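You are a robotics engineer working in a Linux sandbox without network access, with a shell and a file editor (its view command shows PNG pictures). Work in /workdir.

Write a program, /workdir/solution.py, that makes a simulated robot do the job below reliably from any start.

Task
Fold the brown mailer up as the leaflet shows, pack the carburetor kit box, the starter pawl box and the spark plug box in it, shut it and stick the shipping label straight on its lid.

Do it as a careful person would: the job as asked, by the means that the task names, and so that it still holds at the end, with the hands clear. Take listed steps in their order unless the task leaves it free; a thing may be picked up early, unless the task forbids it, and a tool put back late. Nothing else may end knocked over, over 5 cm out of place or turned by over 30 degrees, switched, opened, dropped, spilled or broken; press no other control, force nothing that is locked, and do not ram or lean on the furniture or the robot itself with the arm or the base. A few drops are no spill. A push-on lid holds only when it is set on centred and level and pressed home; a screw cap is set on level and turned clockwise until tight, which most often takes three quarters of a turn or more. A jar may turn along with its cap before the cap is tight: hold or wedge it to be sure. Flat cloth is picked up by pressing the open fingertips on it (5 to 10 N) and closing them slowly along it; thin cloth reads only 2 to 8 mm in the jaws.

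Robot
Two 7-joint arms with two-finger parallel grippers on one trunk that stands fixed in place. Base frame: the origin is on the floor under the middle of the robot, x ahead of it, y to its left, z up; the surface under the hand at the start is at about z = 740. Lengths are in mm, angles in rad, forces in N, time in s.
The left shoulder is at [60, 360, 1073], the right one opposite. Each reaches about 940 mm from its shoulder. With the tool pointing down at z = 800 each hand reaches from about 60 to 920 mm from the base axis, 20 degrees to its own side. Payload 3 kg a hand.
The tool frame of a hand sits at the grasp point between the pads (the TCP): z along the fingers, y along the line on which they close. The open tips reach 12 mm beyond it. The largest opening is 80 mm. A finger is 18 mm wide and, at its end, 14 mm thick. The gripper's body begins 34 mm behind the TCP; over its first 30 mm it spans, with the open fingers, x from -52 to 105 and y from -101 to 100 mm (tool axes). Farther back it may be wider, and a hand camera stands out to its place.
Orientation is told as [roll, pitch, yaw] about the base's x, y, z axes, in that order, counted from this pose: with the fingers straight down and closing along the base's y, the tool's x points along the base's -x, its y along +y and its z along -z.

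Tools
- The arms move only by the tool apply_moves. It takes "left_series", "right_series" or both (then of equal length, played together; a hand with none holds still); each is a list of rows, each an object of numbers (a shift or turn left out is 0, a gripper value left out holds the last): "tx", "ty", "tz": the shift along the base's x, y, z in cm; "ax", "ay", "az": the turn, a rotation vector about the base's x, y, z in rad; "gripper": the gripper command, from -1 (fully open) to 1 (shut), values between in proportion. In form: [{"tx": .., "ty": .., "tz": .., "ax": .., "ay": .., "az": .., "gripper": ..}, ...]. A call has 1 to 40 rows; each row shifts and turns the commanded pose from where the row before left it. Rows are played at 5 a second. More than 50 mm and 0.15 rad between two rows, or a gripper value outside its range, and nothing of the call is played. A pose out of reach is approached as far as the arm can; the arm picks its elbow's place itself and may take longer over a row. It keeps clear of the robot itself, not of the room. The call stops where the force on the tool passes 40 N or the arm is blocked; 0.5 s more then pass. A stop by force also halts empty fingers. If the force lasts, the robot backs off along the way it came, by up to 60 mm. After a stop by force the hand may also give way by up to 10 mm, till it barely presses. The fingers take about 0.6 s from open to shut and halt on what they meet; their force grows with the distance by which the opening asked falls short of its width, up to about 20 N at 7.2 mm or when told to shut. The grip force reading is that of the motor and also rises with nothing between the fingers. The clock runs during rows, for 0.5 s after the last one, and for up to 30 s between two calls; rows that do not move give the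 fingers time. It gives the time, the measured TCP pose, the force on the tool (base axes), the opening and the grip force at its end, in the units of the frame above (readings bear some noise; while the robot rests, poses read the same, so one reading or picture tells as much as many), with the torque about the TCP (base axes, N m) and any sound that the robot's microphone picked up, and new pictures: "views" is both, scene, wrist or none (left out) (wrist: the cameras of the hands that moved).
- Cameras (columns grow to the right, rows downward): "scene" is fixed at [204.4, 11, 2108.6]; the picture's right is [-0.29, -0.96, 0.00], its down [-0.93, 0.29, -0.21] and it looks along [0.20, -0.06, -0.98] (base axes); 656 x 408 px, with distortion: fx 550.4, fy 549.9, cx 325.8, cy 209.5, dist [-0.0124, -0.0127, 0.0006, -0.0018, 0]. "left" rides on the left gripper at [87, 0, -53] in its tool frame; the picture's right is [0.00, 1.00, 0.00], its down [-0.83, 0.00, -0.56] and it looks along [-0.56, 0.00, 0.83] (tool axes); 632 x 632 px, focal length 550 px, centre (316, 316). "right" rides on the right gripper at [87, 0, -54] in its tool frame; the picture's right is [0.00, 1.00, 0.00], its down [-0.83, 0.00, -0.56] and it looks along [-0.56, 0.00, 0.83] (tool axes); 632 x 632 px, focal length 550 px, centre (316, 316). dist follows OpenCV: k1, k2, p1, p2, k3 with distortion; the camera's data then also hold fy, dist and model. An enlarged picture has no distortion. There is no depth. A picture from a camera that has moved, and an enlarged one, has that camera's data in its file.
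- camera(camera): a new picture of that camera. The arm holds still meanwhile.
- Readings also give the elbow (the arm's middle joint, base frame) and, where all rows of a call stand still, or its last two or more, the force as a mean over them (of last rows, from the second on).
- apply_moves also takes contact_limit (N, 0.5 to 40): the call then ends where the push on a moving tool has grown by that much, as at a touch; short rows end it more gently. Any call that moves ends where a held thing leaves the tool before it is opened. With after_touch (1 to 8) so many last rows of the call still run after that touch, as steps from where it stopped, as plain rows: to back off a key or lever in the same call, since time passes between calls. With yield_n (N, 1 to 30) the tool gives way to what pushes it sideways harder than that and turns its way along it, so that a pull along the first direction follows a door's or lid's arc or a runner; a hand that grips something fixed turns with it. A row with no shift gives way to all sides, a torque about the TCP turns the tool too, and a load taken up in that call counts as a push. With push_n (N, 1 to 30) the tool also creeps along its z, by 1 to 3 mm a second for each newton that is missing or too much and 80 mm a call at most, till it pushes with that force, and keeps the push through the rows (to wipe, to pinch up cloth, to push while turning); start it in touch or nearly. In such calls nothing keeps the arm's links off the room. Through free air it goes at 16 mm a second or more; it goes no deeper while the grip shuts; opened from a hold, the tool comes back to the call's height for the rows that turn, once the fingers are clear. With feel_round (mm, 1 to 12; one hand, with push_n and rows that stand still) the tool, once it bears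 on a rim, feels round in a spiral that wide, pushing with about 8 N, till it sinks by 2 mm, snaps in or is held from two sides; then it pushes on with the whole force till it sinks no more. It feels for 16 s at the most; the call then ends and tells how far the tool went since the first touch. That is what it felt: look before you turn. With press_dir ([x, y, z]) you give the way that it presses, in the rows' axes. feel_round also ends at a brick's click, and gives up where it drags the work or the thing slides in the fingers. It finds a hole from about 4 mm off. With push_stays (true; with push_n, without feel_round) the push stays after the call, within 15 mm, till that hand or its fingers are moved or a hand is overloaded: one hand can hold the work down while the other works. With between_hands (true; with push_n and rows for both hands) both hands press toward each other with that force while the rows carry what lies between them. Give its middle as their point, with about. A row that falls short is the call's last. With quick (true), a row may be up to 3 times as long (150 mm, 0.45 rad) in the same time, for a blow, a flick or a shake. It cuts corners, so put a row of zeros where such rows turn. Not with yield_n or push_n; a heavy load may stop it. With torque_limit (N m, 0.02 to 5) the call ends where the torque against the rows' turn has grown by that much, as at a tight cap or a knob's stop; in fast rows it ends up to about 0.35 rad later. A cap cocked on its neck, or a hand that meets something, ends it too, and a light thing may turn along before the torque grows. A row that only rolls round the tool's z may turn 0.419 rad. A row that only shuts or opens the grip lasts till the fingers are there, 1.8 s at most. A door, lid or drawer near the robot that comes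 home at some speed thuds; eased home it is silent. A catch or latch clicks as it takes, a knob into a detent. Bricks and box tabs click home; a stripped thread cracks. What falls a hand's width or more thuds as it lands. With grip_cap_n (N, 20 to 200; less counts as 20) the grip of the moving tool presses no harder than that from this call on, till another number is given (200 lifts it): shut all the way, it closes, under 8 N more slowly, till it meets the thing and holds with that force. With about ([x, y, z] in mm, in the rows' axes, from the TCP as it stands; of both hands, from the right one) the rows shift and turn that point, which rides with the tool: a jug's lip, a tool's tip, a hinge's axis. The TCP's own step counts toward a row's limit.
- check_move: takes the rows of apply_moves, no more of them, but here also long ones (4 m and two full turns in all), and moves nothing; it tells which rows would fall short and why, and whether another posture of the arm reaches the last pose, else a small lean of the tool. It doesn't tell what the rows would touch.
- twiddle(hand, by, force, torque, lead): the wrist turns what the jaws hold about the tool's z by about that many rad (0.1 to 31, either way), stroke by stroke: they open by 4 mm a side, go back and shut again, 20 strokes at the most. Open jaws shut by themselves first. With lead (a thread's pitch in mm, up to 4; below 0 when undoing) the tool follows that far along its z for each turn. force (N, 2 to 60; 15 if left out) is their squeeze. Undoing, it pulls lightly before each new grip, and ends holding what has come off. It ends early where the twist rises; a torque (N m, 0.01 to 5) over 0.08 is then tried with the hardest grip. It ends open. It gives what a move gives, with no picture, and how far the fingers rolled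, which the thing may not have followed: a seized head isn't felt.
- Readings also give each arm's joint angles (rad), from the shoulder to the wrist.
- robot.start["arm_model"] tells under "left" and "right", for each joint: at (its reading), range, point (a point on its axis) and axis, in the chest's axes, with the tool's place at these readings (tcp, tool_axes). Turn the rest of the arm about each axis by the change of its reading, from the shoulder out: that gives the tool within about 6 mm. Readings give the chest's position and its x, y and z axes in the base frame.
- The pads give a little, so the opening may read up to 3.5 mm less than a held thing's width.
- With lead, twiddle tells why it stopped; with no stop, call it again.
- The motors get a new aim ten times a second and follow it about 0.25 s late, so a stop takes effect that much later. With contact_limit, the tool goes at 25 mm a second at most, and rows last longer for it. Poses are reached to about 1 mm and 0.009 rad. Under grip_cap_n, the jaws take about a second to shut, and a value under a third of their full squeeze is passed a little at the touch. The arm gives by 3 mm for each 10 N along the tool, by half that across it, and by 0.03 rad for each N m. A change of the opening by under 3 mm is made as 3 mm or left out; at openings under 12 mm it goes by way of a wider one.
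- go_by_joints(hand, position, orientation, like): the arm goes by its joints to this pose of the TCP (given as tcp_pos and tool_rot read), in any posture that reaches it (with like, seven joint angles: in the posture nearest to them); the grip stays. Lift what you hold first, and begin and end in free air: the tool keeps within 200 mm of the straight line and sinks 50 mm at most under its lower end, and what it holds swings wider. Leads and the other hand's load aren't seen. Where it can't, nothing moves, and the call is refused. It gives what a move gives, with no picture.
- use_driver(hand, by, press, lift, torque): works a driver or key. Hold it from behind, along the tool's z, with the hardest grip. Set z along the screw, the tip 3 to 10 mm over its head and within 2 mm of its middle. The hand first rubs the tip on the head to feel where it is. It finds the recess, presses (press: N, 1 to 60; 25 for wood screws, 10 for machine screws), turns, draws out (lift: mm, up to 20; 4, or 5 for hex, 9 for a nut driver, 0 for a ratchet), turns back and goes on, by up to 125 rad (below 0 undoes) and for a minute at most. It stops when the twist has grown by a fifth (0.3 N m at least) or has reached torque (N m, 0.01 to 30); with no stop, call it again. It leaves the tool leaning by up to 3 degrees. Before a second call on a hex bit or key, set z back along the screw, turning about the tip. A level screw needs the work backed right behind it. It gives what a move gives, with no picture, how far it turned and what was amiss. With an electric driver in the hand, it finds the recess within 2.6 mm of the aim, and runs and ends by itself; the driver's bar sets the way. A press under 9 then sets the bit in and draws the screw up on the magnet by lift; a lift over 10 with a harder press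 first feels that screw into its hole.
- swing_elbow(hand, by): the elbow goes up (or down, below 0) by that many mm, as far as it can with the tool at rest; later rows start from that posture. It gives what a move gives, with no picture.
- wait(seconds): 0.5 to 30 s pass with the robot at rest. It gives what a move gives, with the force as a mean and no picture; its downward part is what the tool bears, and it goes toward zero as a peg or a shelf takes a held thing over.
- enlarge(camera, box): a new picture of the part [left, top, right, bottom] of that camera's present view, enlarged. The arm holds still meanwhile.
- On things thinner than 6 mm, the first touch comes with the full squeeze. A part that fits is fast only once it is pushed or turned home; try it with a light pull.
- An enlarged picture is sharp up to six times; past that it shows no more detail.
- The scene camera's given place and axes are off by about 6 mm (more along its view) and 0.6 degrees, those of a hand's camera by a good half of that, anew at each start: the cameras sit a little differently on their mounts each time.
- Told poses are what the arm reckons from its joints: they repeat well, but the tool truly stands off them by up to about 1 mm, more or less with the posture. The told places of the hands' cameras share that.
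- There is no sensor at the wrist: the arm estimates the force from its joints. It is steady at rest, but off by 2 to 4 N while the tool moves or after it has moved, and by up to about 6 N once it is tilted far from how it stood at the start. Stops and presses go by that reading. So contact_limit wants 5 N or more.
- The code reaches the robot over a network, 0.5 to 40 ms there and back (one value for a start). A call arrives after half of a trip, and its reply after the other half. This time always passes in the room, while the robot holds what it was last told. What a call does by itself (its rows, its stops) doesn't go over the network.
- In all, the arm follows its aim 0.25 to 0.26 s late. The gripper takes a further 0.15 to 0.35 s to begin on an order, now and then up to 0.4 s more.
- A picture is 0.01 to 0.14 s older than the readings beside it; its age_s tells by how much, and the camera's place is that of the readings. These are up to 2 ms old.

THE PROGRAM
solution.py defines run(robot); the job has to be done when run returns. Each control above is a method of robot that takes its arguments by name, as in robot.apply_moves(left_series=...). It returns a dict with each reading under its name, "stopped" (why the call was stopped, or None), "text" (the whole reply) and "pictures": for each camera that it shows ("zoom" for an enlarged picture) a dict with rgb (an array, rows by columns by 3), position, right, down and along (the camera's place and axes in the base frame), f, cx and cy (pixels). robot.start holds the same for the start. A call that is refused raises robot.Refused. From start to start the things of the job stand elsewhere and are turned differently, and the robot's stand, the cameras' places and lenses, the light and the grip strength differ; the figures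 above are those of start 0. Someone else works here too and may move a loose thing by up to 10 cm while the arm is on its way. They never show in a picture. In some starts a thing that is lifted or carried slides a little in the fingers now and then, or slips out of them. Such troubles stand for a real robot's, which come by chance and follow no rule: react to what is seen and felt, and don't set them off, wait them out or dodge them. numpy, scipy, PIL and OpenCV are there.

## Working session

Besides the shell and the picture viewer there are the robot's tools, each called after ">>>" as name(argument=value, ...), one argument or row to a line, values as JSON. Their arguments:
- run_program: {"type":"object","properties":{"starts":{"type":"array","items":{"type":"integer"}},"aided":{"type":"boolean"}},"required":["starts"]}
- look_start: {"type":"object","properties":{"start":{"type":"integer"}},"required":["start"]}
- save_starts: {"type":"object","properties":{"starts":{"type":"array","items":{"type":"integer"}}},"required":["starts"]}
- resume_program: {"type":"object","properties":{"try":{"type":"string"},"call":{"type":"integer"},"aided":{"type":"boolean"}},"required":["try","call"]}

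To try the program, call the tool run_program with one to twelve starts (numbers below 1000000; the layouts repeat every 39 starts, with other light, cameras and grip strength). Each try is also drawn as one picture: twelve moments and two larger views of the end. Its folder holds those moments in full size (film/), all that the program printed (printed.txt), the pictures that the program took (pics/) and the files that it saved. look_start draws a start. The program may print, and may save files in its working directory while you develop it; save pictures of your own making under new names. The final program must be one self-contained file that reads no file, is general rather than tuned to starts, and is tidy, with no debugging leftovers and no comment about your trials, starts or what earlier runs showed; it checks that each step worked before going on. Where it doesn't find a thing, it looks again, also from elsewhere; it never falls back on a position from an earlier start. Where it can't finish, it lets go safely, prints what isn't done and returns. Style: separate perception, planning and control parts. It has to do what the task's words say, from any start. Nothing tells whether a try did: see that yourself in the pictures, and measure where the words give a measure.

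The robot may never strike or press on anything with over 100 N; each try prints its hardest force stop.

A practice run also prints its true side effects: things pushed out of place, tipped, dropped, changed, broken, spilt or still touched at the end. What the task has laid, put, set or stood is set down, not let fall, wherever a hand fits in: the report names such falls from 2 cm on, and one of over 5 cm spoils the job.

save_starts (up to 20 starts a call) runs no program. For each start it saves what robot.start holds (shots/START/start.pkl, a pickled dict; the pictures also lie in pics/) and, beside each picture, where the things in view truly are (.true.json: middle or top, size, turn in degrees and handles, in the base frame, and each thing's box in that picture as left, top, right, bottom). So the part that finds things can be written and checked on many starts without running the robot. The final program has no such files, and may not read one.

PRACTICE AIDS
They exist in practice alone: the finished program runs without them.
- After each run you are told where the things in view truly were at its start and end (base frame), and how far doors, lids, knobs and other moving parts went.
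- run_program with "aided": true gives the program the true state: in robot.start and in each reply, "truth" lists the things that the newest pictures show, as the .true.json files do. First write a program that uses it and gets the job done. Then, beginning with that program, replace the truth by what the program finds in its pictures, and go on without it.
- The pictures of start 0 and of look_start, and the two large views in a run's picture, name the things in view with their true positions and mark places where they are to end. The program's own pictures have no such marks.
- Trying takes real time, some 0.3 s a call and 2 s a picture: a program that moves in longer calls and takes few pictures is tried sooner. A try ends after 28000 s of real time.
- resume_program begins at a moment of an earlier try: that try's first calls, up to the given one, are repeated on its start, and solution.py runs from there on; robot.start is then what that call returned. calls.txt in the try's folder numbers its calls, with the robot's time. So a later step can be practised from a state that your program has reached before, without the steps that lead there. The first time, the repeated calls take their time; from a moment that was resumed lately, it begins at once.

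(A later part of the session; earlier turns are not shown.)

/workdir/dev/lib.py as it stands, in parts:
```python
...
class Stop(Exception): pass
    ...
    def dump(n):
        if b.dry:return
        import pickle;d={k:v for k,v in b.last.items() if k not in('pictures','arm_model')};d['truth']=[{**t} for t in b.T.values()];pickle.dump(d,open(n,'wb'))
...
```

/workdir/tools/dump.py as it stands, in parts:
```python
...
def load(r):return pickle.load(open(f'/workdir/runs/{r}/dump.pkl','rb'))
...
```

```bash
cd /workdir; sed -n 1,340p src/50_job.py
```

```text
# ======================================================================================
# The job
# ======================================================================================

ENDS = {-1: "front", 1: "back"}
STRIP = ("outer wall", "wall top", "inner wall")
LID_CREASES = ("back wall", "lid", "tuck flap")
ATTEMPTS = 4


class Step(NamedTuple):
    name: str
    action: object
    creases: tuple = ()


class Workplace:
    """What is known of the things on the table, and the motions that several steps share."""

    def __init__(self, robot):
        self.arms = Arms(robot)
        self.eyes = Eyes(self.arms)
        self.mailer = self.edge = self.label = self.places = None
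        self.boxes = {}
        self.views = []                  # the newest pictures of the mailer
        self.load = None                 # the hand that holds a box, and that box's name

    def frame(self, hand):
        return self.mailer.frame.of(hand)

    def fold(self, crease):
        return self.mailer.folds[crease]

    @property
    def feeder(self):
        return self.label.outline(FEEDER)

    # ---- looking

    def look(self, worked=None):
        """Find the mailer anew; `worked` gives the expected angles of creases that have moved."""
        expected = self.mailer.folded(worked or {})
        self.views = self.eyes.around(expected)
        mailer = track_mailer(self.views, expected, worked or {})
        if mailer is None:
            raise Failed("the mailer is not where it was expected")
        self.mailer = mailer

    def look_again(self, creases):
        """Find the mailer after a mishap, from more and more places."""
        self.views = [self.eyes.take("scene"), *self.eyes.around(self.mailer)]
        for hand, target in itertools.product(HANDS, (self.mailer[:2], (self.edge + 250, 0))):
            mailer = track_mailer(self.views, self.mailer, {crease: self.fold(crease) for crease in creases})
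            if mailer:
                self.mailer = mailer
                return
            self.views += self.view_from(hand, target, 90, 330)
            self.arms.travel(hand, rest_pose(hand))
        raise Failed("the mailer is nowhere to be seen")

    def confirm(self):
        """Make sure, just before touching it, that the mailer has not been moved."""
        seen = track_mailer(self.eyes.around(self.mailer), self.mailer, {})
        if seen and np.any(abs(wrap(vec(*seen[:3]) - self.mailer[:3])) > (6, 6, 3.5)):
            self.mailer = seen
            raise Failed("the mailer has been moved")

    def check(self, crease, least):
        if self.fold(crease) < least:
            raise Failed(f"the {crease} stays at {self.fold(crease):.0f} degrees")

    def view_from(self, hand, target, turn, height=260):
        self.arms.travel(hand, viewing_pose(hand, target, turn, height))
        return [self.eyes.take(hand), self.eyes.take("scene")]

    def search(self, finder, views, hand):
        """What `finder` finds in the views, or else in new ones from all over this hand's side."""
        found = finder(views)
        for x, y in itertools.product((480, 700), (430, 230)):
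            if found is None:
                views = views + self.view_from(hand, (x, -SIDE[hand] * y), 90, 300)
                found = finder(views)
        if found is None:
            raise Failed("it is nowhere to be seen")
        return found

    # ---- getting about, and holding the mailer

    def stand_by(self, *hands):
        for hand in hands:
            pose = standby_pose(hand, self.mailer, self.arms.aim[hand].width)
            if np.linalg.norm(pose.p - self.arms.aim[hand].p) > 15:
                self.arms.travel(hand, pose)

    def go_round(self, hand, pose):
        """Travel to a pose, round the lid once that may stand up."""
        path = round_the_lid(hand, self.mailer, self.arms.aim[hand], pose)
        self.arms.travel(hand, *path if self.fold("front wall") > 20 else [pose])

    def press(self, hand, pose, force, confirmed=False):
        """Hold the card down; `pose` has the fingertips at the table's height."""
        self.arms.travel(hand, pose + 125 * Z)
        if not confirmed:
            self.confirm()
        self.arms.go(hand, *[pose + height * Z for height in (90, 60, 40, 29, 22)])
        self.arms.hold_down(hand, force)

    def pinch(self, hand, across=0):
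        """Take the front wall; returns the frame in which the hand holds it."""
        frame = self.frame(hand).moved(-across)
        self.arms.travel(hand, wall_pinch(frame, 40, height=120), swivel=40)
        self.confirm()
        self.arms.go(hand, wall_pinch(frame, 40, height=70), wall_pinch(frame, 36), step=15)
        self.arms.go(hand, *[wall_pinch(frame, width) for width in (18, 18, 8, 8, 8, 0, 0, 0, 0)])
        if not 1.5 < self.arms.width(hand) < 4.5:
            raise Failed("the fingers missed the front wall")
        return frame

    def unpinch(self, hand, frame):
        self.arms.go(hand, *[wall_pinch(frame, 30)] * 4, wall_pinch(frame, 30, height=130), step=25)

    def is_at(self, place):
        return np.linalg.norm(vec(*place) - self.mailer[:2]) < 12 and abs(wrap(self.mailer.yaw + 90)) < 4

    def shift(self, hand, frame, place):
        """Slide the pinched mailer along the table; returns the frame in which the hand now holds it."""
        if self.is_at(place):
            return frame
        goal = Mailer(*place, -90, self.mailer.folds)
        frame = goal.frame.of(hand).moved(*self.frame(hand).local(frame.origin)[:2])
        self.arms.go(hand, wall_pinch(frame, 0), step=8, turn=2)
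        self.mailer = goal
        return frame

    def bring_to(self, place):
        """Slide the mailer, by its front wall, back to a place that it has strayed far from."""
        if np.linalg.norm(vec(*place) - self.mailer[:2]) > 30 or abs(wrap(self.mailer.yaw + 90)) > 8:
            self.unpinch("right", self.shift("right", self.pinch("right"), place))
            self.stand_by("right")
            self.look()

    def set_down(self, hand, box, pose_at):
        """Lower the held box till it touches, and let go; `pose_at` takes a height and an opening."""
        self.arms.go(hand, pose_at(0, box.size[1] - 8), step=5, contact_limit=8, carrying=True)
        above = self.arms.aim[hand].p[2] - pose_at(0, 0).p[2]
        if above > box.size[2] + 12:
            raise Failed("the box is held up on its way down")
        opened = self.arms.aim[hand].grip(box.size[1] + 12)
        self.load = None
        self.arms.go(hand, *[opened] * 4, pose_at(125, opened.width), step=25)

    def set_on_table(self, hand, name, box):
        self.go_round(hand, box_grasp(hand, box, 60, -8))
        self.set_down(hand, box, lambda above, width: box_grasp(hand, box, above, width - box.size[1]))
        self.boxes[name] = box

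    # ---- mishaps

    def put_back(self):
        """Set a box that is still in the hand down where it was taken."""
        hand, name = self.load
        self.load = None
        if abs(self.arms.width(hand) - self.boxes[name].size[1]) < 5.5:
            self.arms.lift(hand, max(TABLE + 125 - self.arms.aim[hand].p[2], 15))
            self.set_on_table(hand, name, self.boxes[name])

    def let_go(self, hand):
        self.arms.resume_from_measured(hand)
        if self.arms.force(hand)[2] > 9:
            self.arms.go(hand, self.arms.aim[hand] + 12 * Z)
        self.arms.grip(hand, min(self.arms.width(hand) + 24, 80))
        if self.arms.aim[hand].p[2] < TABLE + 130:
            self.arms.go(hand, self.arms.aim[hand].drawn_back(70), step=15)
        self.arms.lift(hand, max(TABLE + 190 - self.arms.aim[hand].p[2], 15))

    def withdraw(self, hand):
        if self.mailer:
            self.go_round(hand, standby_pose(hand, self.mailer, self.arms.aim[hand].width))
        else:
            self.arms.unfold(hand, rest_pose(hand))

    def back_off(self, blocked):
        """Get both hands clear of the work, as far as each part of that can be done."""
        outer_first = sorted(HANDS, key=lambda hand: self.arms.aim[hand].p[1] * SIDE[hand])
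        actions = [self.put_back] if self.load else [self.arms.retrace] if blocked else []
        for action in actions + [functools.partial(action, hand)
                                 for action in (self.let_go, self.withdraw) for hand in outer_first]:
            try:
                action()
            except Failed as failure:
                print(f"Backing off: {failure}")


class Job(Workplace):
    """The steps of the job. Each checks its result, and can be begun again after `back_off`."""

    def steps(self):
        do = functools.partial
        return [Step("find the things", self.survey),
                Step("slide the blank to the table's edge", self.place_blank),
                Step("fold the front wall up", self.fold_front_wall, ("front wall",)),
                Step("raise the lid", self.raise_lid, LID_CREASES),
                Step("fold the back wall up", self.fold_back_wall, LID_CREASES),
                *[Step(f"fold the {hand} {ENDS[end]} ear in", do(self.fold_ear, hand, end),
                       (f"{hand} {ENDS[end]} ear",)) for hand in ("right", "left") for end in (1, -1)],
                *[Step(f"roll the {hand} side in", do(self.roll_side, hand),
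                       ("back wall", *(f"{hand} {part}" for part in STRIP))) for hand in HANDS],
                *[Step(f"pack the {name}", do(self.pack, name)) for name in BOX_SIZES],
                *[Step(f"fold the {hand} lid wing in", do(self.fold_wing, hand), ("lid", f"{hand} lid wing"))
                  for hand in HANDS],
                Step("fold the tuck flap", self.fold_flap, LID_CREASES[1:]),
                Step("shut the lid", self.shut_lid, LID_CREASES[1:]),
                Step("stick the label on the lid", self.stick_label)]

    # ---- finding the things, and sliding the blank

    def survey(self):
        for hand in HANDS:
            self.arms.unfold(hand, rest_pose(hand))
        views = [self.eyes.take(camera) for camera in ("scene", *HANDS)]
        blank = self.search(find_blank, views, "left")
        views.append(self.eyes.close_up(blank.corners))
        for hand in HANDS:
            for turn in (0, 180):
                views += self.view_from(hand, place_of(blank)[:2], turn)
            self.arms.travel(hand, rest_pose(hand))
        blank = self.eyes.calibrate(views, blank)
        if blank is None:
            raise Failed("the pictures of the blank do not agree")
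        self.edge = find_table_edge(views)
        self.label = self.search(find_label, views, "right")
        for name in BOX_SIZES:
            self.boxes[name] = self.search(lambda views: find_box(views, name, self.edge), views, "left")
        self.mailer = blank

    def place_blank(self):
        self.places = plan_work_places(self.edge, self.feeder, self.mailer.y)
        for _ in range(8):
            path = plan_slide(place_of(self.mailer), self.places, self.edge, self.feeder, self.boxes.values())
            hindering = np.flatnonzero(boxes_in_the_way(path, self.places, self.boxes.values()))
            if len(hindering):
                self.park_box(list(self.boxes)[hindering[0]], path)
            elif np.all(abs(path[-1] - path[0]) < (6, 15, 3)):
                return
            else:
                self.stroke(path)
        raise Failed("the blank does not follow the hands")

    def stroke(self, path):
        """Slide the blank under both hands, along as much of the path as they can follow."""
        count, grasp = plan_stroke(path, self.edge, self.feeder)
        if count < 2:
            raise Failed("the hands find no place on the blank")
        hovering = pressing_poses(path[0], grasp, 150)
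        for hand in sorted(HANDS, key=lambda hand: -np.linalg.norm(hovering[hand].p - self.arms.aim[OTHER[hand]].p)):
            self.arms.travel(hand, hovering[hand])
        self.look()
        if np.linalg.norm(wrap(place_of(self.mailer) - path[0])) > 8:
            return
        self.arms.move({hand: [pose + height * Z for height in (110, 70, 40, 24, 16)]
                        for hand, pose in pressing_poses(path[0], grasp, 0).items()})
        self.arms.move({hand: [self.arms.aim[hand]] * 8 for hand in HANDS}, push_n=8, **DOWNWARD)
        poses = {hand: [pressing_poses(place, grasp, 0)[hand] for place in path[:count]] for hand in HANDS}
        self.arms.move({hand: [pose + (self.arms.aim[hand].p - poses[hand][0].p) for pose in poses[hand][1:]]
                        for hand in HANDS}, step=16, push_n=8, **DOWNWARD)
        self.arms.move({hand: [self.arms.aim[hand] + height * Z for height in (12, 160)] for hand in HANDS})
        for hand in HANDS:
            self.arms.resume_from_measured(hand)
        self.mailer = blank_at(path[count - 1])
        self.look()

    # ---- the small boxes

    def other_boxes(self, name):
        return [box for other, box in self.boxes.items() if other != name]

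    def find_box_again(self, name):
        """The box as seen from close above it, and the hand that stands there."""
        for _ in range(4):
            hand = "left" if self.boxes[name].y > self.mailer.y - 100 else "right"
            lookout = box_lookout(hand, self.boxes[name], self.edge)
            far = np.linalg.norm(self.arms.aim[hand].p[:2] - lookout.p[:2]) > 110
            (self.go_round if far else self.arms.travel)(hand, lookout)
            views = [self.eyes.take(hand), self.eyes.take("scene")]
            box = self.boxes[name] = self.search(lambda views: find_box(views, name, self.edge), views, hand)
            if np.linalg.norm(box_lookout(hand, box, self.edge).p - self.arms.aim[hand].p) < 25:
                return box, hand
        raise Failed(f"the {name} does not keep still")

    def draw_box(self, hand, name):
        """Draw a box away from the leaflet under the fingertips."""
        box = self.boxes[name]
        spot = plan_drawing(box, [thing.outline for thing in (self.mailer, *self.other_boxes(name))], self.edge)
        self.arms.go(hand, *[box_grasp(hand, box._replace(yaw=0), above, -box.size[1]) for above in (60, 32, 22)],
                     step=20)
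        self.arms.bear(hand, 6)
        self.arms.bear(hand, 6, self.arms.aim[hand] + vec(spot.x - box.x, spot.y - box.y, 0), step=8)
        self.arms.lift(hand, 110)
        self.boxes[name] = spot

    def pick_box(self, name):
        """Lift a box; returns the hand that holds it."""
        for opening in (16, 16, 10, 16, 10):
            box, hand = self.find_box_again(name)
            if overreach(box, self.edge) > 0:
                self.draw_box(hand, name)
                continue
            self.arms.go(hand, box_grasp(hand, box, 80, opening), box_grasp(hand, box, 28, opening), step=25)
            if not self.arms.go(hand, box_grasp(hand, box, 0, opening), step=5, contact_limit=8):
                self.arms.grip(hand, box.size[1] - 8)
                if abs(self.arms.width(hand) - box.size[1]) < 5:
                    self.load = hand, name
                    self.arms.go(hand, box_grasp(hand, box, 105, -8), step=22, carrying=True)
                    return hand
                self.arms.grip(hand, box.size[1] + opening)
            self.arms.lift(hand, 100)
        raise Failed(f"the fingers do not get hold of the {name}")

    def park_box(self, name, path):
        spot = plan_parking(self.boxes[name], self.other_boxes(name), path, self.places, self.edge)
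        if spot is None:
            raise Failed(f"there is no room for the {name}")
        for hand in HANDS:
            self.arms.travel(hand, rest_pose(hand))
        self.set_on_table(self.pick_box(name), name, self.boxes[name]._replace(x=spot.x, y=spot.y))

    def pack(self, name):
        if not box_in_mailer(self.views, name, self.mailer):
            self.bring_to(self.places.packing)
            hand = self.pick_box(name)
            box, pose_at = self.boxes[name], functools.partial(packing_pose, self.mailer.frame, name)
            self.go_round(hand, pose_at(95, box.size[1] - 8))
            self.confirm()
            self.set_down(hand, box, pose_at)
            self.look()
            if not box_in_mailer(self.views, name, self.mailer):
                raise Failed(f"the {name} is not in the mailer")
        del self.boxes[name]
```

```bash
cd /workdir; sed -n 340,650p src/50_job.py
```

```text
        del self.boxes[name]

    # ---- the front and back walls

    def fold_front_wall(self):
        if abs(self.mailer.x - self.edge - 100) > 9 or abs(wrap(self.mailer.yaw + 90)) > 5:
            self.place_blank()
        aside = np.clip(self.mailer.y - np.interp(self.mailer.x, (360, 440), (25, -80)), -40, 32)
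        frame = self.frame("right").moved(aside)
        outside = behind(frame, -1, WALL_CREASE + WALL + 12, 0, 28)
        self.stand_by("left")
        self.arms.travel("right", outside + 110 * Z, ready_for=on_wall(frame, -1, 70))
        self.press("left", self.frame("left").pose(-aside, 21, 0, 180, (14, 26)), 27)
        self.arms.go("right", *[outside + height * Z for height in (75, 45, 28, 20)])
        if self.arms.go("right", outside + -12 * Z, step=5, contact_limit=7):
            self.edge -= 16
            raise Failed("the blank does not overhang the table")
        self.arms.go("right", *[under_front_wall(frame, angle) for angle in (0, 8, 18, 30, 42, 52)],
                     *[on_wall(frame, -1, angle) for angle in range(70, 151, 10)], step=8)
        self.arms.wait(6)
        self.arms.go("right", *[on_wall(frame, -1, angle) for angle in (125, 100, 70)], step=15)
        self.arms.lift("right", 90)
        self.arms.lift("left", 130)
        self.arms.travel("left", scoop(self.frame("left"), 125, 150))
        self.look({"front wall": 84})
        self.check("front wall", 72)

    def hold_base(self):
        self.press("right", self.frame("right").pose(-20, -30, 0, 0, (0, -14)), 25, confirmed=True)

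    def raise_lid(self):
        """Tip the blank to get a finger under the tuck flap, and swing that up."""
        if self.fold("back wall") > 30:
            return
        self.arms.travel("left", scoop(self.frame("left"), 125, 150))
        held = self.shift("right", self.pinch("right", 126), self.places.back)
        self.look()
        frame, tipped = self.frame("left"), functools.partial(tipping_blank, self.frame("right"), wall_pinch(held, 0))
        self.arms.move({"right": [tipped(angle) for angle in (4, 8, 12, 15, 15, 15)],
                        "left": [scoop(frame, *place) for place in
                                 ((120, 130), (115, 110), (108, 90), (100, 70), (90, 14), (60, 12))]}, step=10, turn=4)
        self.arms.move({"right": [tipped(angle) for angle in (10, 5, 2, 0)],
                        "left": [scoop(frame, 62, 14), *[scoop_swing(frame, angle) for angle in (12, 16, 21)]]},
                       step=7, turn=2.5)
        self.unpinch("right", held)
        self.hold_base()
        self.arms.go("left", *[scoop_swing(frame, angle) for angle in range(25, 91, 5)], step=10)
        self.arms.wait(4)
        self.arms.go("left", *[behind_flap(frame.moved(32), angle) for angle in (86, 75, 65, 55, 46, 37)], step=15)
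        self.look({"back wall": 44, "lid": 0, "tuck flap": 0})
        self.check("back wall", 30)

    def fold_back_wall(self):
        if self.fold("back wall") > 60:
            return
        frame = self.frame("left").moved(32)
        way = way_behind_lid(frame, self.mailer.folds)
        if self.arms.force("right")[2] < 9:
            self.hold_base()
        if np.linalg.norm(way[0].p - self.arms.aim["left"].p) > 130:
            self.go_round("left", way[0])
        self.arms.go("left", *way, step=15)
        self.arms.go("left", *[on_wall(frame, 1, angle) for angle in (80, 90, 100, 110, 120, 130, 140, 145, 150)],
                     step=5)
        self.arms.wait(10)
        self.arms.go("left", *[on_wall(frame, 1, angle) for angle in (130, 110, 90, 70)],
                     behind(frame, 1, 162, 45, 30), leanest("left", lambda lean: behind(frame, 1, 222, 160, lean), 20),
                     step=12)
        self.arms.go("left", self.arms.aim["left"] + frame.way(230, -20, 20))
        self.arms.lift("right", 140)
        self.stand_by("right", "left")
        self.look({"back wall": 75, "lid": -22, "tuck flap": 0})
        self.check("back wall", 60)

    # ---- the ears and the sides

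    def fold_ear(self, hand, end):
        self.bring_to(self.places.sides)
        other, ear = OTHER[hand], f"{hand} {ENDS[end]} ear"
        frame, wall, first = self.frame(hand), self.fold(f"{ENDS[end]} wall"), self.fold(ear) - 8
        start = on_ear(frame, end, wall, first, 7)
        self.arms.travel(hand, start.drawn_back(130), swivel=55 if end > 0 else 30)
        if end > 0:
            self.press(other, strip_holder(self.frame(other), 0), 12)
        else:
            held = self.pinch(other)
            self.arms.go(other, wall_pinch(held, 0) + -3.5 * Z)
        self.arms.go(hand, *[start.drawn_back(distance) for distance in (95, 60, 36, 20, 9, 0)])
        self.arms.go(hand, *[on_ear(frame, end, wall, angle) for angle in range(0, 151, 15) if angle > first], step=8)
        self.arms.wait(6)
        self.arms.go(hand, *[on_ear(frame, end, wall, angle) for angle in (130, 110, 90, 70)],
                     on_ear(frame, end, wall, 70, 6), step=12)
        self.arms.go(hand, self.arms.aim[hand].drawn_back(65), step=25)
        self.stand_by(hand)
        if end > 0:
            self.arms.lift(other, 130)
        else:
            self.unpinch(other, held)
        self.look({ear: 88, "back wall": min(self.fold("back wall"), 68)})
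        self.check(ear, 72)

    def raise_side(self, hand, held):
        """The other hand tips the mailer, so that a finger gets under the side strip."""
        frame, other = self.frame(hand), OTHER[hand]
        self.arms.move({other: [wall_pinch(held, 0, roll) for roll in (4, 8, 12, 12, 12, 12)],
                        hand: [under_strip(frame, *place) for place in
                               ((250, 110), (250, 100), (250, 90), (250, 80), (242, 65), (224, 65))]}, step=10, turn=4)
        self.arms.move({other: [wall_pinch(held, 0, roll) for roll in (8, 4, 0)],
                        hand: [under_strip(frame, u, 65) for u in (223, 220, 216)]}, turn=2)
        self.arms.go(hand, *[on_side(frame, *key) for key in SIDE_RAISING], step=8)

    def square_back_wall(self, hand):
        """Press on a back ear's top edge, which draws the back wall upright; returns the way to let it go."""
        frame, wall = self.frame(hand), self.fold("back wall")
        self.arms.travel(hand, on_ear_top(frame, wall, 70) + frame.way(0, -25), on_ear_top(frame, wall, 35))
        self.arms.go(hand, on_ear_top(frame, wall, 8), step=9)
        self.arms.bear(hand, 14, push_stays=True)
        offset = self.arms.aim[hand].p - on_ear_top(frame, wall).p
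        self.arms.bear(hand, 14, *[on_ear_top(frame, angle) + offset for angle in (*np.linspace(wall, 90, 8)[1:], 90)],
                       push_stays=True)
        return [on_ear_top(frame, angle, above) + offset for angle, above in ((85, 3), (80, 8), (80, 90))]

    def lock_side(self, hand):
        """Squeeze the doubled wall, and press it down with the palm till its tabs snap in."""
        frame = self.frame(hand)
        self.arms.go(hand, *[round_side(frame, 28.5, width) for width in (19, 15, 12, 12, 0, 0, 0, 0, 0)],
                     step=7, turn=5)
        if not 7 < self.arms.width(hand) < 11.5:
            raise Blocked("the inner wall does not come down")
        self.arms.go(hand, *[round_side(frame, height, 7) for height in (25, 22, 20, 19, 19, 19, 17.5, 17.5)])
        self.arms.go(hand, *[round_side(frame, 17.5, 12)] * 5)
        self.arms.go(hand, *[self.arms.aim[hand].grip(30)] * 4, frame.pose(96, 0, 130, width=30),
                     frame.pose(170, -10, 150, width=30), step=25)

    def roll_side(self, hand):
        other, (outer, top, inner) = OTHER[hand], [f"{hand} {part}" for part in STRIP]
        first = self.fold(f"{other} inner wall") < 45
        self.bring_to(self.places.sides)
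        self.arms.travel(hand, under_strip(self.frame(hand), 255, 135))
        held = self.pinch(other)
        self.look()
        self.raise_side(hand, held)
        if first:
            self.arms.go(hand, *[on_side(self.frame(hand), *key) for key in SIDE_CREASING], step=10)
            self.unpinch(other, held)
            letting_go = self.square_back_wall(other)
            self.look({"back wall": 91, outer: 39, top: 2, inner: 2})
        self.arms.go(hand, *[on_side(self.frame(hand), *key) for key in (SIDE_RAISING[-1], *SIDE_OVER_EARS)],
                     step=7, turn=5)
        if first:
            self.arms.go(other, *letting_go, step=20)
        self.arms.go(hand, *[on_side(self.frame(hand), *key) for key in SIDE_DOWN], step=5, turn=5)
        self.lock_side(hand)
        if not first:
            self.unpinch(other, held)
        self.stand_by(hand, other)
        self.look({"back wall": 85, outer: 90, top: 90, inner: 90})
        if self.fold(top) + self.fold(inner) < 168:
            raise Failed("the inner wall has not locked")

    # ---- the lid

    def pinch_flap(self, hand, outward):
        frame = self.frame(hand)
        pinch = functools.partial(flap_pinch, frame, outward, Lid.of(self.mailer), self.fold("tuck flap"))
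        self.arms.travel(hand, pinch(100, 50) + frame.way(90, -30), pinch(85, 50), swivel=40)
        self.confirm()
        self.arms.go(hand, pinch(30, 50), step=15)
        self.arms.go(hand, *[pinch(30, width) for width in (20, 20, 0, 0, 0, 0, 0)])
        if not 1.5 < self.arms.width(hand) < 4.5:
            raise Failed("the fingers missed the tuck flap")

    def release_flap(self, hand):
        opened = self.arms.aim[hand].grip(40)
        self.arms.go(hand, *[opened] * 4, opened.drawn_back(60), step=20)
        self.arms.go(hand, opened.drawn_back(70) + self.frame(hand).way(130, -20))

    def fold_wing(self, hand):
        self.stand_by(*HANDS)
        self.bring_to(self.places.packing)
        wing, frame, lid = f"{hand} lid wing", self.frame(hand), Lid.of(self.mailer)
        first = self.fold(wing) - 18
        self.pinch_flap(OTHER[hand], 15)
        self.arms.travel(hand, on_wing(frame, lid, first, 90) + frame.way(40, -20), on_wing(frame, lid, first, 60),
                         swivel=62)
        self.arms.go(hand, on_wing(frame, lid, first), step=15)
        self.arms.go(hand, *[on_wing(frame, lid, angle) for angle in range(0, 151, 15) if angle > first], step=9)
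        self.arms.wait(5)
        self.arms.go(hand, *[on_wing(frame, lid, angle) for angle in (130, 110, 90, 75)],
                     on_wing(frame, lid, 75, 70), step=14)
        self.arms.go(hand, self.arms.aim[hand] + frame.way(110, -60))
        self.stand_by(hand)
        self.release_flap(OTHER[hand])
        self.stand_by(OTHER[hand])
        self.look({wing: 90, "lid": self.fold("lid"), "tuck flap": self.fold("tuck flap")})
        self.check(wing, 80)

    def hold_rim(self, hand):
        frame = self.frame(hand)
        self.arms.travel(hand, rim_holder(frame, 120) + frame.way(20, -10), swivel=40)
        self.confirm()
        self.arms.go(hand, rim_holder(frame, 80), step=9)
        self.arms.hold_down(hand, 18, 8)

    def fold_flap(self):
        hand, holder = lid_hands(self.mailer)
        frame, lid, first = self.frame(hand), Lid.of(self.mailer), self.fold("tuck flap")
        self.hold_rim(holder)
        self.pinch_flap(hand, -10)
        pinch = functools.partial(flap_pinch, frame, -10, radius=30, width=0)
        self.arms.go(hand, *[pinch(lid.at(np.interp(flap - first, (0, 50), (lid.slope, 47))), flap)
                             for flap in range(10, 111, 10) if flap > first])
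        self.arms.wait(4)
        self.arms.go(hand, *[pinch(lid.at(slope), flap) for slope, flap in ((49, 100), (52, 85), (56, 68))])
        opened = self.arms.aim[hand].grip(36)
        self.arms.go(hand, *[opened] * 4, opened.drawn_back(55), step=20)
        self.look({"lid": 56 - lid.wall, "tuck flap": 65})
        self.check("tuck flap", 45)

    def shut_lid(self):
        hand, holder = lid_hands(self.mailer)
        frame, lid, flap = self.frame(hand), Lid.of(self.mailer), self.fold("tuck flap")
        if self.arms.force(holder)[2] < 9:
            self.hold_rim(holder)
        self.arms.travel(hand, peg(frame, lid.at(85), flap, 25, 60), peg(frame, lid, flap, 25, 45),
                         peg(frame, lid, flap, 25, 20), swivel=40)
        self.arms.go(hand, *[peg(frame, lid.at(lid.slope + turned), angle, loose) for turned, angle, loose in
                             ((0, flap, 25), (4, 85, 16), (10, 100, 8), (18, 112, 2))], step=8)
        self.arms.go(hand, *[peg(frame, lid.at(slope), 112) for slope in (100, 110, 120, 130, 140, 150, 155, 160)],
                     step=9)
        pegged = self.arms.aim[hand]
        _, v, z = frame.local(pegged.p + pegged.axes @ vec(0, -SIDE[hand] * pegged.width / 2, TIP))
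        self.arms.go(hand, on_lid(frame, v - 3, z - 3, 24), on_lid(frame, -28, 80, 10), on_lid(frame, -32, 72), step=4)
        self.arms.go(hand, on_lid(frame, -32, 65), step=2)
        self.arms.go(hand, on_lid(frame, -32, 140), step=20)
        self.arms.lift(holder, 80)
        self.stand_by(*HANDS)
        self.look({"back wall": 90, "lid": 90, "tuck flap": 90})
        if Lid.of(self.mailer).slope < 176:
            raise Failed("the lid stays open")

    # ---- the label

    def pick_label(self):
        """Take the label by the end that overhangs the feeder; returns how it is held."""
        self.arms.travel("right", viewing_pose("right", self.label.origin[:2], 90, 230))
        frame = self.label = self.search(find_label, [self.eyes.take("right"), self.eyes.take("scene")], "right")
        nip = plan_nip(self.arms.kinematics["right"], frame)
        v, z = -50 + 14 * sin(nip.lean), -14 * cos(nip.lean) - 3
        width = (4 - z) / sin(nip.lean)
        self.arms.travel("right", nip.pose(frame, -45, 110, width), ready_for=nip.pose(frame, -40, -13))
        self.eyes.take("right"), self.eyes.close_up(frame.origin[None], 110)
        self.arms.go("right", nip.pose(frame, v - 22, z + 30, width), nip.pose(frame, v - 22, z, width), step=20)
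        self.arms.go("right", nip.pose(frame, v, z, width), step=6)
        self.arms.go("right", nip.pose(frame, v, z + 9, width), nip.pose(frame, v, z + 14, width / 2),
                     *[nip.pose(frame, v + 2, z + 18)] * 4, step=5)
        self.arms.go("right", *[nip.pose(frame, *place) for place in ((-30, 30), (-15, 70), (-5, 130))], step=12)
        return nip

    def press_label(self, frame):
        """Dab the label down from its middle outward."""
        self.arms.travel("right", frame.pose(0, 0, 60, width=28))
        for v in (0, 14, 28, 41, -14, -28, -41):
            self.arms.go("right", self.arms.aim["right"] + 12 * Z, frame.pose(0, v, 9, width=28), step=15)
            self.arms.bear("right", 7)
        self.arms.lift("right", 90)

    def stick_label(self):
        nip = self.pick_label()
        frame = Frame(self.mailer.frame.point(20, 2), self.mailer.yaw, height=TABLE + RIM + 1)
        hovering = nip.pose(frame, -4, 140)
        self.arms.unfold("right", self.arms.aim["right"].toward(hovering, 0.4)._replace(lean=vec(0, 0)) + 40 * Z)
        self.arms.travel("right", hovering, ready_for=nip.pose(frame, -32, 14))
        self.look()
        self.arms.travel("left", label_lookout(frame))
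        self.look()
        self.arms.go("right", *[nip.pose(frame, *place) for place in ((-4, 75), (-14, 50))], step=8)
        self.look()
        self.arms.go("right", nip.pose(frame, -32, 14), step=8)
        self.look()
        self.arms.go("right", *[nip.pose(frame, -32, 14, 16)] * 4, nip.pose(frame, -64, 16, 16),
                     nip.pose(frame, -94, 40, 16), step=7)
        self.arms.lift("right", 90)
        self.look()
        self.stand_by("left")
        self.press_label(frame)
        self.stand_by("right")
        self.look()


def carry_out(job, steps):
    """Do the steps in turn, each with a few attempts; returns those that are not done."""
    for index, step in enumerate(steps):
        for attempt in range(ATTEMPTS):
            try:
                if attempt and job.mailer:
                    job.look_again(step.creases)
                step.action()
                break
            except Failed as failure:
                print(f"Trying to {step.name}: {failure}")
                job.back_off(isinstance(failure, Blocked))
        else:
            return steps[index:]
    return []


def run(robot):
    job = Job(robot)
    undone = carry_out(job, job.steps())
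    print("Not done: " + "; ".join(step.name for step in undone) if undone else "The job is done.")
```

```bash
cd /workdir; cat /tmp/bw.py; cat tools/dump.py; cat tools/ed.py; cat tools/tr.py; cat tools/logs.sh; wc -l dev/*.py
```

```text
import sys;sys.argv=['x','0']
exec(open('/workdir/dev/dry2.py').read().split("if __name__")[0])
def lidangle(m,pose):
    """least lid angle that clears the hand; and touching part"""
    N,lo,hi=parts(pose.width);hit=None
    for a in np.arange(m.folds['back wall'],130,1.):
        pl=m.folded({'back wall':a}).placements();ks=('back wall','lid','tuck flap','left lid wing')
        pts=np.concatenate([PCD[k]@pl[k][0][:,:2].T+pl[k][1] for k in ks]);flat=np.concatenate([PCD[k] for k in ks])
        d=boxd((pts-pose.p)@pose.axes,lo,hi);i,j=np.unravel_index(d.argmin(),d.shape)
        if d.min()>0.5:return a,hit or ('free',round(d.min()),N[i])
        hit=(N[i],flat[j].round().tolist(),((pts[j]-pose.p)@pose.axes).round().tolist())
    return a,hit
PCD={k:(lambda g,p:g[polygon_distance(*g.T,p.outline)<.5])(cloud(p.outline.min(0).tolist()+[0],p.outline.max(0).tolist()+[0],4)[::2,:2],p) for k,p in PANELS.items()}
if __name__=='__main__':
  for x,y in((472,21),(406,0)):
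    m=Mailer.flat(x,y,-91).folded({'back wall':42});F=m.frame.of('left').moved(32)
    W=[behind_flap(F,37),*way_behind_lid(F,m.folds),on_wall(F,1,80)]
    print(x)
    for a,b in zip(W,W[1:]):
        for s in(.33,.66,1):p=a.toward(b,s);print(p.p.round(),round(np.hypot(*p.lean)),*lidangle(m,p))
import sys,pickle,glob,json;sys.path.insert(0,'/workdir');sys.path.insert(0,'/workdir/tools')
exec(''.join(open(f).read() for f in sorted(glob.glob('/workdir/src/[1-5]*.py'))+['/workdir/src/90_dev.py']).replace('def run(','def run_('))
from sheet import sheet
def load(r):return pickle.load(open(f'/workdir/runs/{r}/dump.pkl','rb'))
def mkview(raw,D,errors=None):
    cam,p,mount,sph=raw;rgb=cv2.imdecode(p['rgb'],1)[...,::-1];v=View(cam,{**p,'rgb':rgb},mount,sph);v.tone-=D['tones'][cam];v.rgb=rgb;v.correct((errors or D['errors'])[cam]);return v
def overlay(v,*ms,w=None):
    im=np.ascontiguousarray(v.rgb[...,::-1]*(.6+.4*v.clear[...,None])).astype(np.uint8)
    for m,c in zip(ms,((0,255,0),(0,0,255),(255,0,0))):
        for P in (m.polygons().values() if m else []):
            if v.depth(P).min()>10:cv2.polylines(im,[np.round(v.project(P)*16).astype(np.int32)],True,c,1,cv2.LINE_AA,4)
    return cv2.resize(im,None,fx=w/max(im.shape),fy=w/max(im.shape),interpolation=cv2.INTER_AREA) if w else im
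import glob
def sub(a,b,f=None):
    fs=[g for g in ([f] if f else sorted(glob.glob('/workdir/src/*.py'))) if a in open(g).read()]
    assert len(fs)==1 and open(fs[0]).read().count(a)==1,(a[:70],fs)
    s=open(fs[0]).read();open(fs[0],'w').write(s.replace(a,b))
def between(a,z,b):
    """replace from a up to (not including) z"""
    fs=[g for g in sorted(glob.glob('/workdir/src/*.py')) if a in open(g).read()];assert len(fs)==1,(a,fs)
    s=open(fs[0]).read();assert s.count(a)==1,a;i=s.index(a);j=s.index(z,i+1) if z else len(s);open(fs[0],'w').write(s[:i]+b+s[j:])
import sys,pickle,numpy as np
np.set_printoptions(precision=1,suppress=True,linewidth=250)
r,a,b=sys.argv[1],int(sys.argv[2]),int(sys.argv[3]);D=pickle.load(open(f'/workdir/runs/{r}/dump.pkl','rb'))
def short(n): return n.replace('left ','L').replace('right ','R').replace(' wall','').replace('wall ','').replace('front ear','fe').replace('back ear','be').replace('lid wing','wg').replace(' flap','')
for t in D['trace']:
    if a<=t['n']<=b:
        s=f"#{t['n']} {t.get('clock',0):.0f} {t['call'][:8]} {(t['at'] or [''])[0]}"
        for h in (t['hands'] if len(sys.argv)<5 else ('left','right')):
            if h+'_tcp_pos' in t:s+=f" |{h[0]} {np.array(t[h+'_tcp_pos'])} F{np.array(t[h+'_wrist_force']).round(0)} w{t[h+'_grip_width']}"
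        T=t['truth']
        if T:s+=' '+' '.join(f"{short(k)}={v['now']:.0f}" for k,v in T.items() if abs(v.get('now',0))>2)
        print(s,*t['notes'])
#!/bin/bash
# logs.sh run from_step
for r in /workdir/runs/$1_start*; do echo "== ${r##*/}"; awk -v s=${2:-0} '/ --- /{if($4>=s)p=1} p' $r/log.txt | tail -n ${3:-99} | sed 's/(the readings are.*//;s/approached as far as the arm can//' | cut -c1-190; done
   20 dev/back.py
   52 dev/close.py
   72 dev/com.py
   88 dev/dry.py
  122 dev/dry2.py
   10 dev/e1.py
   37 dev/e2.py
   49 dev/e3.py
   39 dev/ears.py
   24 dev/f1.py
   17 dev/front.py
   88 dev/geo.py
    8 dev/job.py
   22 dev/label.py
  185 dev/lib.py
   84 dev/lib_old.py
   46 dev/side.py
  963 total
```

```bash
cd /workdir; cat dev/dry2.py; ls runs | tail -20
```

```text
"""kinematic dry run: python3 dev/dry2.py layouts [from to]"""
import sys,pickle,json,types,collections,numpy as np
sys.path.insert(0,'/workdir')
src=''.join(open(f).read() for f in sorted(__import__('glob').glob('/workdir/src/[1-5]*.py')))
S=types.ModuleType('sol');exec(compile(src,'sol','exec'),S.__dict__);globals().update({k:v for k,v in S.__dict__.items() if k[0]!='_'})
np.set_printoptions(precision=1,suppress=True,linewidth=200)
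EDGE=json.load(open('/workdir/tools/edges.json'))
def parts(w):
    P={'body':((-20,-102,-108),(20,102,-34)),'cam':((72,-20,-83),(108,20,-50)),'stalk':((20,-10,-95),(72,10,-70)),'blk':((-52,-17,-84),(-20,17,-46)),'l7':((-42,-42,-260),(42,42,-108)),
       'f+':((-9,w/2,-8),(9,w/2+13.3,12.2)),'f-':((-9,-w/2-13.3,-8),(9,-w/2,12.2)),'u+':((-10,w/2+2,-34),(10,w/2+23,-14)),'u-':((-10,-w/2-23,-34),(10,-w/2-2,-14))}
    return list(P),np.array([v[0] for v in P.values()],float),np.array([v[1] for v in P.values()],float)
def cloud(lo,hi,d=14): return np.stack(np.meshgrid(*[np.linspace(a,b,int((b-a)/d)+2) for a,b in zip(lo,hi)]),-1).reshape(-1,3)
def boxd(pts,lo,hi):
    q=np.maximum(lo[:,None]-pts,pts-hi[:,None]);return np.linalg.norm(np.maximum(q,0),axis=2)+np.minimum(q.max(2),0)
PC={k:(lambda g,p:g[polygon_distance(*g.T,p.outline)<1])(cloud(p.outline.min(0).tolist()+[0],p.outline.max(0).tolist()+[0],12)[::2,:2],p) for k,p in PANELS.items()}
def links(K,q):
    c,C,P,Ax=K.forward(q);a=Ax[5]*K.side
    L=[(P[3],P[3]*.45+P[4]*.55,62),(P[3]*.45+P[4]*.55+a*45,P[4]+a*70,45),(P[4],P[4]+a*60,52),(P[4],c-C[:,2]*215,50),(c-C[:,2]*155,c-C[:,2]*245,48)]
    return np.concatenate([np.c_[np.linspace(a,b,6),[r]*6] for a,b,r in L])
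class Fake:
    class Refused(Exception):pass
    def __init__(s,n):
        st=pickle.load(open(f'/workdir/shots/{n}/start.pkl','rb'));st.update(text='',stopped=None);s.start=st;s.s=dict(st);s.t=0;s.n=0
        s.K={h:Kinematics(st['arm_model'][h],h,vec(*st['chest position'])) for h in HANDS};s.q={h:vec(*st[h+'_joint angles']) for h in HANDS}
        s.K['left'].low[1]=s.K['right'].low[1]=-1.73
        s.P={h:(vec(*st[h+'_tcp_pos']),Rotation.from_euler('xyz',st[h+'_tool_rot']).as_matrix()@FINGERS_DOWN) for h in HANDS}
        s.T={}
        for c in('scene','left','right'):s.T.update({t['name']:t for t in json.load(open(f'/workdir/shots/{n}/pics/000_{c}.true.json'))['things']})
        s.edge=EDGE[str(n)];t=s.T['shipping label'];s.label=Frame(t['centre'],t['yaw'],height=815)
        s.feeder=cloud((-60,-28,-75),(60,92,0),15)@s.label.axes.T+s.label.origin;s.worst={};s.card=None
        s.leaf=np.array([(s.edge+490+z*.3,y,740+z) for y in range(-250,251,25) for z in range(0,266,22)])
    def where(s):
        f=sys._getframe(2);L=[]
        while f:
            if f.f_code.co_filename=='sol' and isinstance(f.f_locals.get('self'),Workplace):L.append(f'{f.f_code.co_name}:{f.f_lineno-L0}')
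            f=f.f_back
        return f'{s.step}.'+'<'.join(L[:2])
    def note(s,k,v,lim):
        if v<lim:k=(s.at,k);s.worst[k]=min(s.worst.get(k,1e9),v)
    def check(s,P,q,moving,free):
        J=s.job
        if J.mailer and s.card is not J.mailer:
            s.card=J.mailer;pl=J.mailer.placements();s.pts=np.concatenate([PC[k]@R[:,:2].T+t for k,(R,t) in pl.items()]);s.names=[k for k in pl for _ in PC[k]]
        Kk={h:links(s.K[h],q[h]) for h in HANDS};H={h:parts(s.s[h+'_grip_width']) for h in HANDS}
        a,b=Kk.values();s.note('arms',(np.linalg.norm(a[:,None,:3]-b[:,:3],axis=2)-a[:,3:]-b[:,3]).min(),20)
        for h in HANDS:
            o=OTHER[h];N,lo,hi=H[h];loc=lambda X_:(X_-P[h][0])@P[h][1]
            d=boxd(loc(Kk[o][:,:3]),lo[:4],hi[:4])-Kk[o][:,3];s.note(h[0]+' hand/arm',d.min(),25)
            if h not in moving:continue
            m=np.minimum(q[h]-s.K[h].low,s.K[h].high-q[h]);s.note(f'{h[0]} j{m.argmin()+1}',m.min()*100,10);s.note(h[0]+' j2neg',q[h][1]*100,0)
            if np.linalg.norm(P[h][0]-P[o][0])<330:
                pts=np.concatenate([cloud(l,u,22) for l,u in zip(*H[o][1:])])@P[o][1].T+P[o][0];d=boxd(loc(pts),lo,hi).min(1);s.note(f'{h[0]} {N[d.argmin()]}/hand',d.min(),15)
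            V=np.array([list(itertools.product(*zip(l,u))) for l,u in zip(lo,hi)])@P[h][1].T+P[h][0];z=np.where(V[...,0]>s.edge,V[...,2],999).min(1)[:9 if free else 5];s.note(f'{h[0]} {N[z.argmin()]}/table',z.min()-740,6)
            s.note(h[0]+' arm/table',(Kk[h][:,2]-Kk[h][:,3]).min()-740,20)
            for name,pts,k,lim in(('feeder',s.feeder,9 if 'label' not in s.at else 5,10),('leaflet',s.leaf,9,10)):
                d=boxd(loc(pts),lo[:k],hi[:k]).min(1);s.note(f'{h[0]} {N[d.argmin()]}/{name}',d.min(),lim)
            if s.card and (free or '-c' in sys.argv):
                k=9 if free else 5;d=boxd(loc(s.pts),lo[:k],hi[:k]);i,j=np.unravel_index(d.argmin(),d.shape);s.note(f'{h[0]} {N[i]}/{s.names[j]}',d.min(),10 if free else 3)
                d=np.linalg.norm(Kk[h][:,None,:3]-s.pts[::3],axis=2)-Kk[h][:,3:];s.note(f'{h[0]} arm/card',d.min(),5)
            for n,B in J.boxes.items():
                if np.linalg.norm(P[h][0][:2]-B[:2])<200 and not('pick_box' in s.at or 'pack' in s.at or 'park' in s.at):
                    d=boxd(loc(B.corners),lo,hi).min(1);s.note(f'{h[0]} {N[d.argmin()]}/box',d.min(),10)
    def reply(s):
        for h in HANDS:s.s.update({h+'_tcp_pos':s.P[h][0].tolist(),h+'_tool_rot':Rotation.from_matrix(s.P[h][1]@FINGERS_DOWN).as_euler('xyz').tolist(),h+'_joint angles':s.q[h].tolist()})
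        s.n+=1;return dict(s.s)
    def solve(s,h,q):
        p,R=s.P[h];pose=types.SimpleNamespace(p=p,axes=R);q=np.clip(s.K[h].reach(q,pose,3),s.K[h].low,s.K[h].high);e=np.linalg.norm(s.K[h].forward(q)[0]-p);s.note(h[0]+' reach',-e,-2.5);return q
    def apply_moves(s,left_series=None,right_series=None,**kw):
        R={h:r for h,r in(('left',left_series),('right',right_series)) if r};s.at=s.where();n=len(next(iter(R.values())));s.t+=n*.2+.5;assert n<=40
        for i in range(n):
            moved=False
            for h,rows in R.items():
                r=rows[i];d=vec(r['tx'],r['ty'],r['tz'])*10;a=vec(r['ax'],r['ay'],r['az']);assert np.linalg.norm(d)<=50 and np.linalg.norm(a)<=.15,(s.at,d,a)
                s.P[h]=(s.P[h][0]+d,Rotation.from_rotvec(a).as_matrix()@s.P[h][1]);s.s[h+'_grip_width']=round(40*(1-r['gripper']),1)
                if abs(np.r_[d,a]).max()>1e-6:s.q[h]=s.solve(h,s.q[h]);moved=True
                s.s[h+'_wrist_force']=[0,0,kw.get('push_n',0)]
            if moved and (i%2 or i==n-1):s.check(s.P,s.q,R,False)
        return s.reply()
    def go_by_joints(s,hand,position,orientation,like):
        h=hand;s.at=s.where()+'T';q0=s.q[h];s.P[h]=(vec(*position),Rotation.from_euler('xyz',orientation).as_matrix()@FINGERS_DOWN);s.q[h]=s.solve(h,vec(*like));D=abs(s.q[h]-q0).max();s.t+=.6+D*1.4;s.s[h+'_wrist_force']=[0,0,0]
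        for t in np.linspace(0,1,int(D/.12)+2)[1:]:
            q=q0+(s.q[h]-q0)*t;s.check({**s.P,h:s.K[h].forward(q)[:2]},{**s.q,h:q},[h],True)
        return s.reply()
    def wait(s,seconds):s.t+=seconds;return s.reply()
class Blind:
    def __getattr__(s,k):return lambda *a,**k:None
class Dry(Job):
    def __init__(s,r):
        super().__init__(r);s.r=r;r.job=s;s.eyes=Blind();real=s.arms.width
        def width(h):
            f=sys._getframe(1);n=f.f_code.co_name
            return {'pinch':2.9,'pinch_flap':2.9,'roll_side':9.1,'lock_side':9.1,'pick_label':.4}.get(n) or (f.f_locals['box'].size[1] if 'box' in f.f_locals else real(h))
        s.arms.width=width
    def survey(s):
        T=s.r.T;t=T['brown mailer'];s.mailer=Mailer.flat(*t['centre'][:2],t['yaw']);s.edge=s.r.edge;s.label=s.r.label
        s.boxes={k:Box(*T[k]['centre'][:2],T[k]['yaw'],BOX_SIZES[k]) if k in T else Box(s.edge+300,480,0,BOX_SIZES[k]) for k in BOX_SIZES}
        for h in HANDS:s.arms.unfold(h,rest_pose(h))
    def look(s,worked=None,*a,**k):s.mailer=s.mailer.folded(worked or {})
    def search(s,finder,views,hand):
        L=sys._getframe(1).f_locals;return s.boxes[L['name']] if 'name' in L else s.label
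    def confirm(s):pass
    def set_down(s,*a):super().set_down(*a);s.done=True
S.box_in_mailer=lambda *a:'box' in sys._getframe(1).f_locals
L0=src[:src.index('ENDS = {')].count('\n')-6
def one(n):
    r=Fake(n);j=Dry(r);err=''
    for i,(name,f,_) in enumerate(j.steps()[:TO]):
        r.step=i
        try:f()
        except Failed as e:err=f'{name}: {e}';break
        if i<FROM:r.worst={}
    return n,r.worst,err,r.t,r.n,tuple(j.places or ())
a=[x for x in sys.argv[1:] if x[0]!='-'];FROM,TO=(int(a[1]),int(a[2])) if len(a)>1 else (0,99)
if __name__=='__main__':
    import multiprocessing as mp
    A=collections.defaultdict(list)
    for n,w,err,t,c,pl in mp.Pool(2).imap(one,range(39) if a[0]=='all' else map(int,a[0].split(','))):
        if err or a[0]!='all':print(n,f'{t:.0f}s {c} calls',np.array(pl).ravel(),err)
        for k,v in w.items():A[k].append((round(v),n))
    G=collections.defaultdict(list)
    for (at,k),v in A.items():v.sort();G[at].append(f'{k} '+','.join(f'{x}@{n}' for x,n in v[:2])+(f'(x{len(v)})' if len(v)>2 else ''))
    for at,v in sorted(G.items(),key=lambda a:int(a[0].split('.')[0])):print(at,'|',' ; '.join(v[:5]))
067_start2
068_start19
069_start14
069_start19
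069_start2
069_start24
069_start27
069_start35
070_start14
070_start19
070_start2
070_start20
070_start23
070_start24
070_start25
070_start27
070_start32
070_start34
070_start35
070_start7
```

```bash
cd /workdir; cat runs/070_start32/log.txt | cut -c1-220; cat runs/070_start32/printed.txt | cut -c1-250 | head -30
```

```text
#0 0s --- 0 find the things
#28 40s --- 1 slide the blank to the table's edge
#50 72s true 477.6 -108.7 -90.6 
#57 80s true 413.6 -5.2 -89.3 
#62 85s true 414.0 -5.0 -89.4 
#69 91s true 408.0 8.4 -90.1 
#69 91s --- 2 fold the front wall up
#93 130s true 406.7 9.7 -90.0 front=84 Rfe=-8 Lfe=-8
#93 130s --- 3 raise the lid
#104 140s true 406.3 9.0 -90.6 front=85 Rfe=-8 Lfe=-8
#105 143s ['raise_lid:1804'] STOP stopped in row 11 (right hand): the held thing left the tool; the commanded pose is now the measured one
#107 149s ['raise_lid:1807'] STOP stopped in row 13 (right hand): the force on the tool passed its limit at 52 N (the readings are from after the stop); the commanded pose is now the m
#107 149s FAILED stopped in row 13 (right hand): the force on the tool passed its limit at 52 N (the readings are from after the stop); the commanded pose is now the measured one
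#108 150s ['back_off:1617'] STOP stopped in row 3 (right hand): the force on the tool passed its limit at 43 N (the readings are from after the stop); the commanded pose is now the me
#125 170s true 417.0 6.7 -91.1 front=85 Rfe=-8 Lfe=-8
#125 170s --- 3 raise the lid
#139 186s true 404.7 9.0 -91.1 front=85 Rfe=-8 Lfe=-8
#140 189s ['raise_lid:1804'] STOP stopped in row 12 (right hand): the held thing left the tool; the commanded pose is now the measured one
#142 195s ['raise_lid:1807'] STOP stopped in row 13 (right hand): the force on the tool passed its limit at 56 N (the readings are from after the stop); the commanded pose is now the m
#142 195s FAILED stopped in row 13 (right hand): the force on the tool passed its limit at 56 N (the readings are from after the stop); the commanded pose is now the measured one
#145 204s ['back_off:1617'] STOP stopped in row 12 (right hand): the force on the tool passed its limit at 41 N (the readings are from after the stop); the commanded pose is now the m
Trying to raise the lid: stopped in row 13 (right hand): the force on the tool passed its limit at 52 N (the readings are from after the stop); the commanded pose is now the measured one
Backing off: stopped in row 3 (right hand): the force on the tool passed its limit at 43 N (the readings are from after the stop); the commanded pose is now the measured one
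Trying to raise the lid: stopped in row 13 (right hand): the force on the tool passed its limit at 56 N (the readings are from after the stop); the commanded pose is now the measured one
Backing off: stopped in row 12 (right hand): the force on the tool passed its limit at 41 N (the readings are from after the stop); the commanded pose is now the measured one
undone ['raise the lid'] 222s
```

```bash
cd /workdir; python3 - <<'E'
import pickle,glob,numpy as np
for r in sorted(glob.glob('runs/070_start*')):
    D=pickle.load(open(r+'/dump.pkl','rb'))
    g=[(t['n'],t.get('right_grasp_force'),t.get('right_grip_width')) for t in D['trace'] if any('pinch' in a for a in t['at'][:1]) and t.get('right_grip_width',99)<5]
    print(r,g[:3], len(D['looks']), len(D['shots']))
E
```

```text
runs/070_start14 [(120, 39.4, 2.8), (163, 40.1, 2.8), (194, 31.5, 0.0)] 45 158
runs/070_start19 [(117, 40.5, 2.8)] 10 51
runs/070_start2 [(103, 28.1, 2.8), (142, 28.2, 3.0), (174, 21.9, 0.0)] 27 96
runs/070_start20 [(140, 28.1, 2.8), (179, 27.4, 2.8), (209, 18.4, 0.0)] 42 157
runs/070_start23 [(110, 24.1, 2.9), (148, 24.0, 2.9), (204, 18.7, 0.0)] 30 108
runs/070_start24 [(106, 35.1, 2.9), (146, 34.6, 2.9), (177, 24.7, 0.0)] 27 98
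runs/070_start25 [(114, 39.9, 2.7)] 12 51
runs/070_start27 [(88, 45.2, 2.9), (144, 34.5, 0.0), (145, 35.1, 0.0)] 42 145
runs/070_start32 [(101, 22.8, 2.9), (135, 22.9, 2.9)] 11 48
runs/070_start34 [(110, 42.8, 2.9)] 12 50
runs/070_start35 [] 1 38
runs/070_start7 [(119, 36.3, 2.9)] 10 47
```

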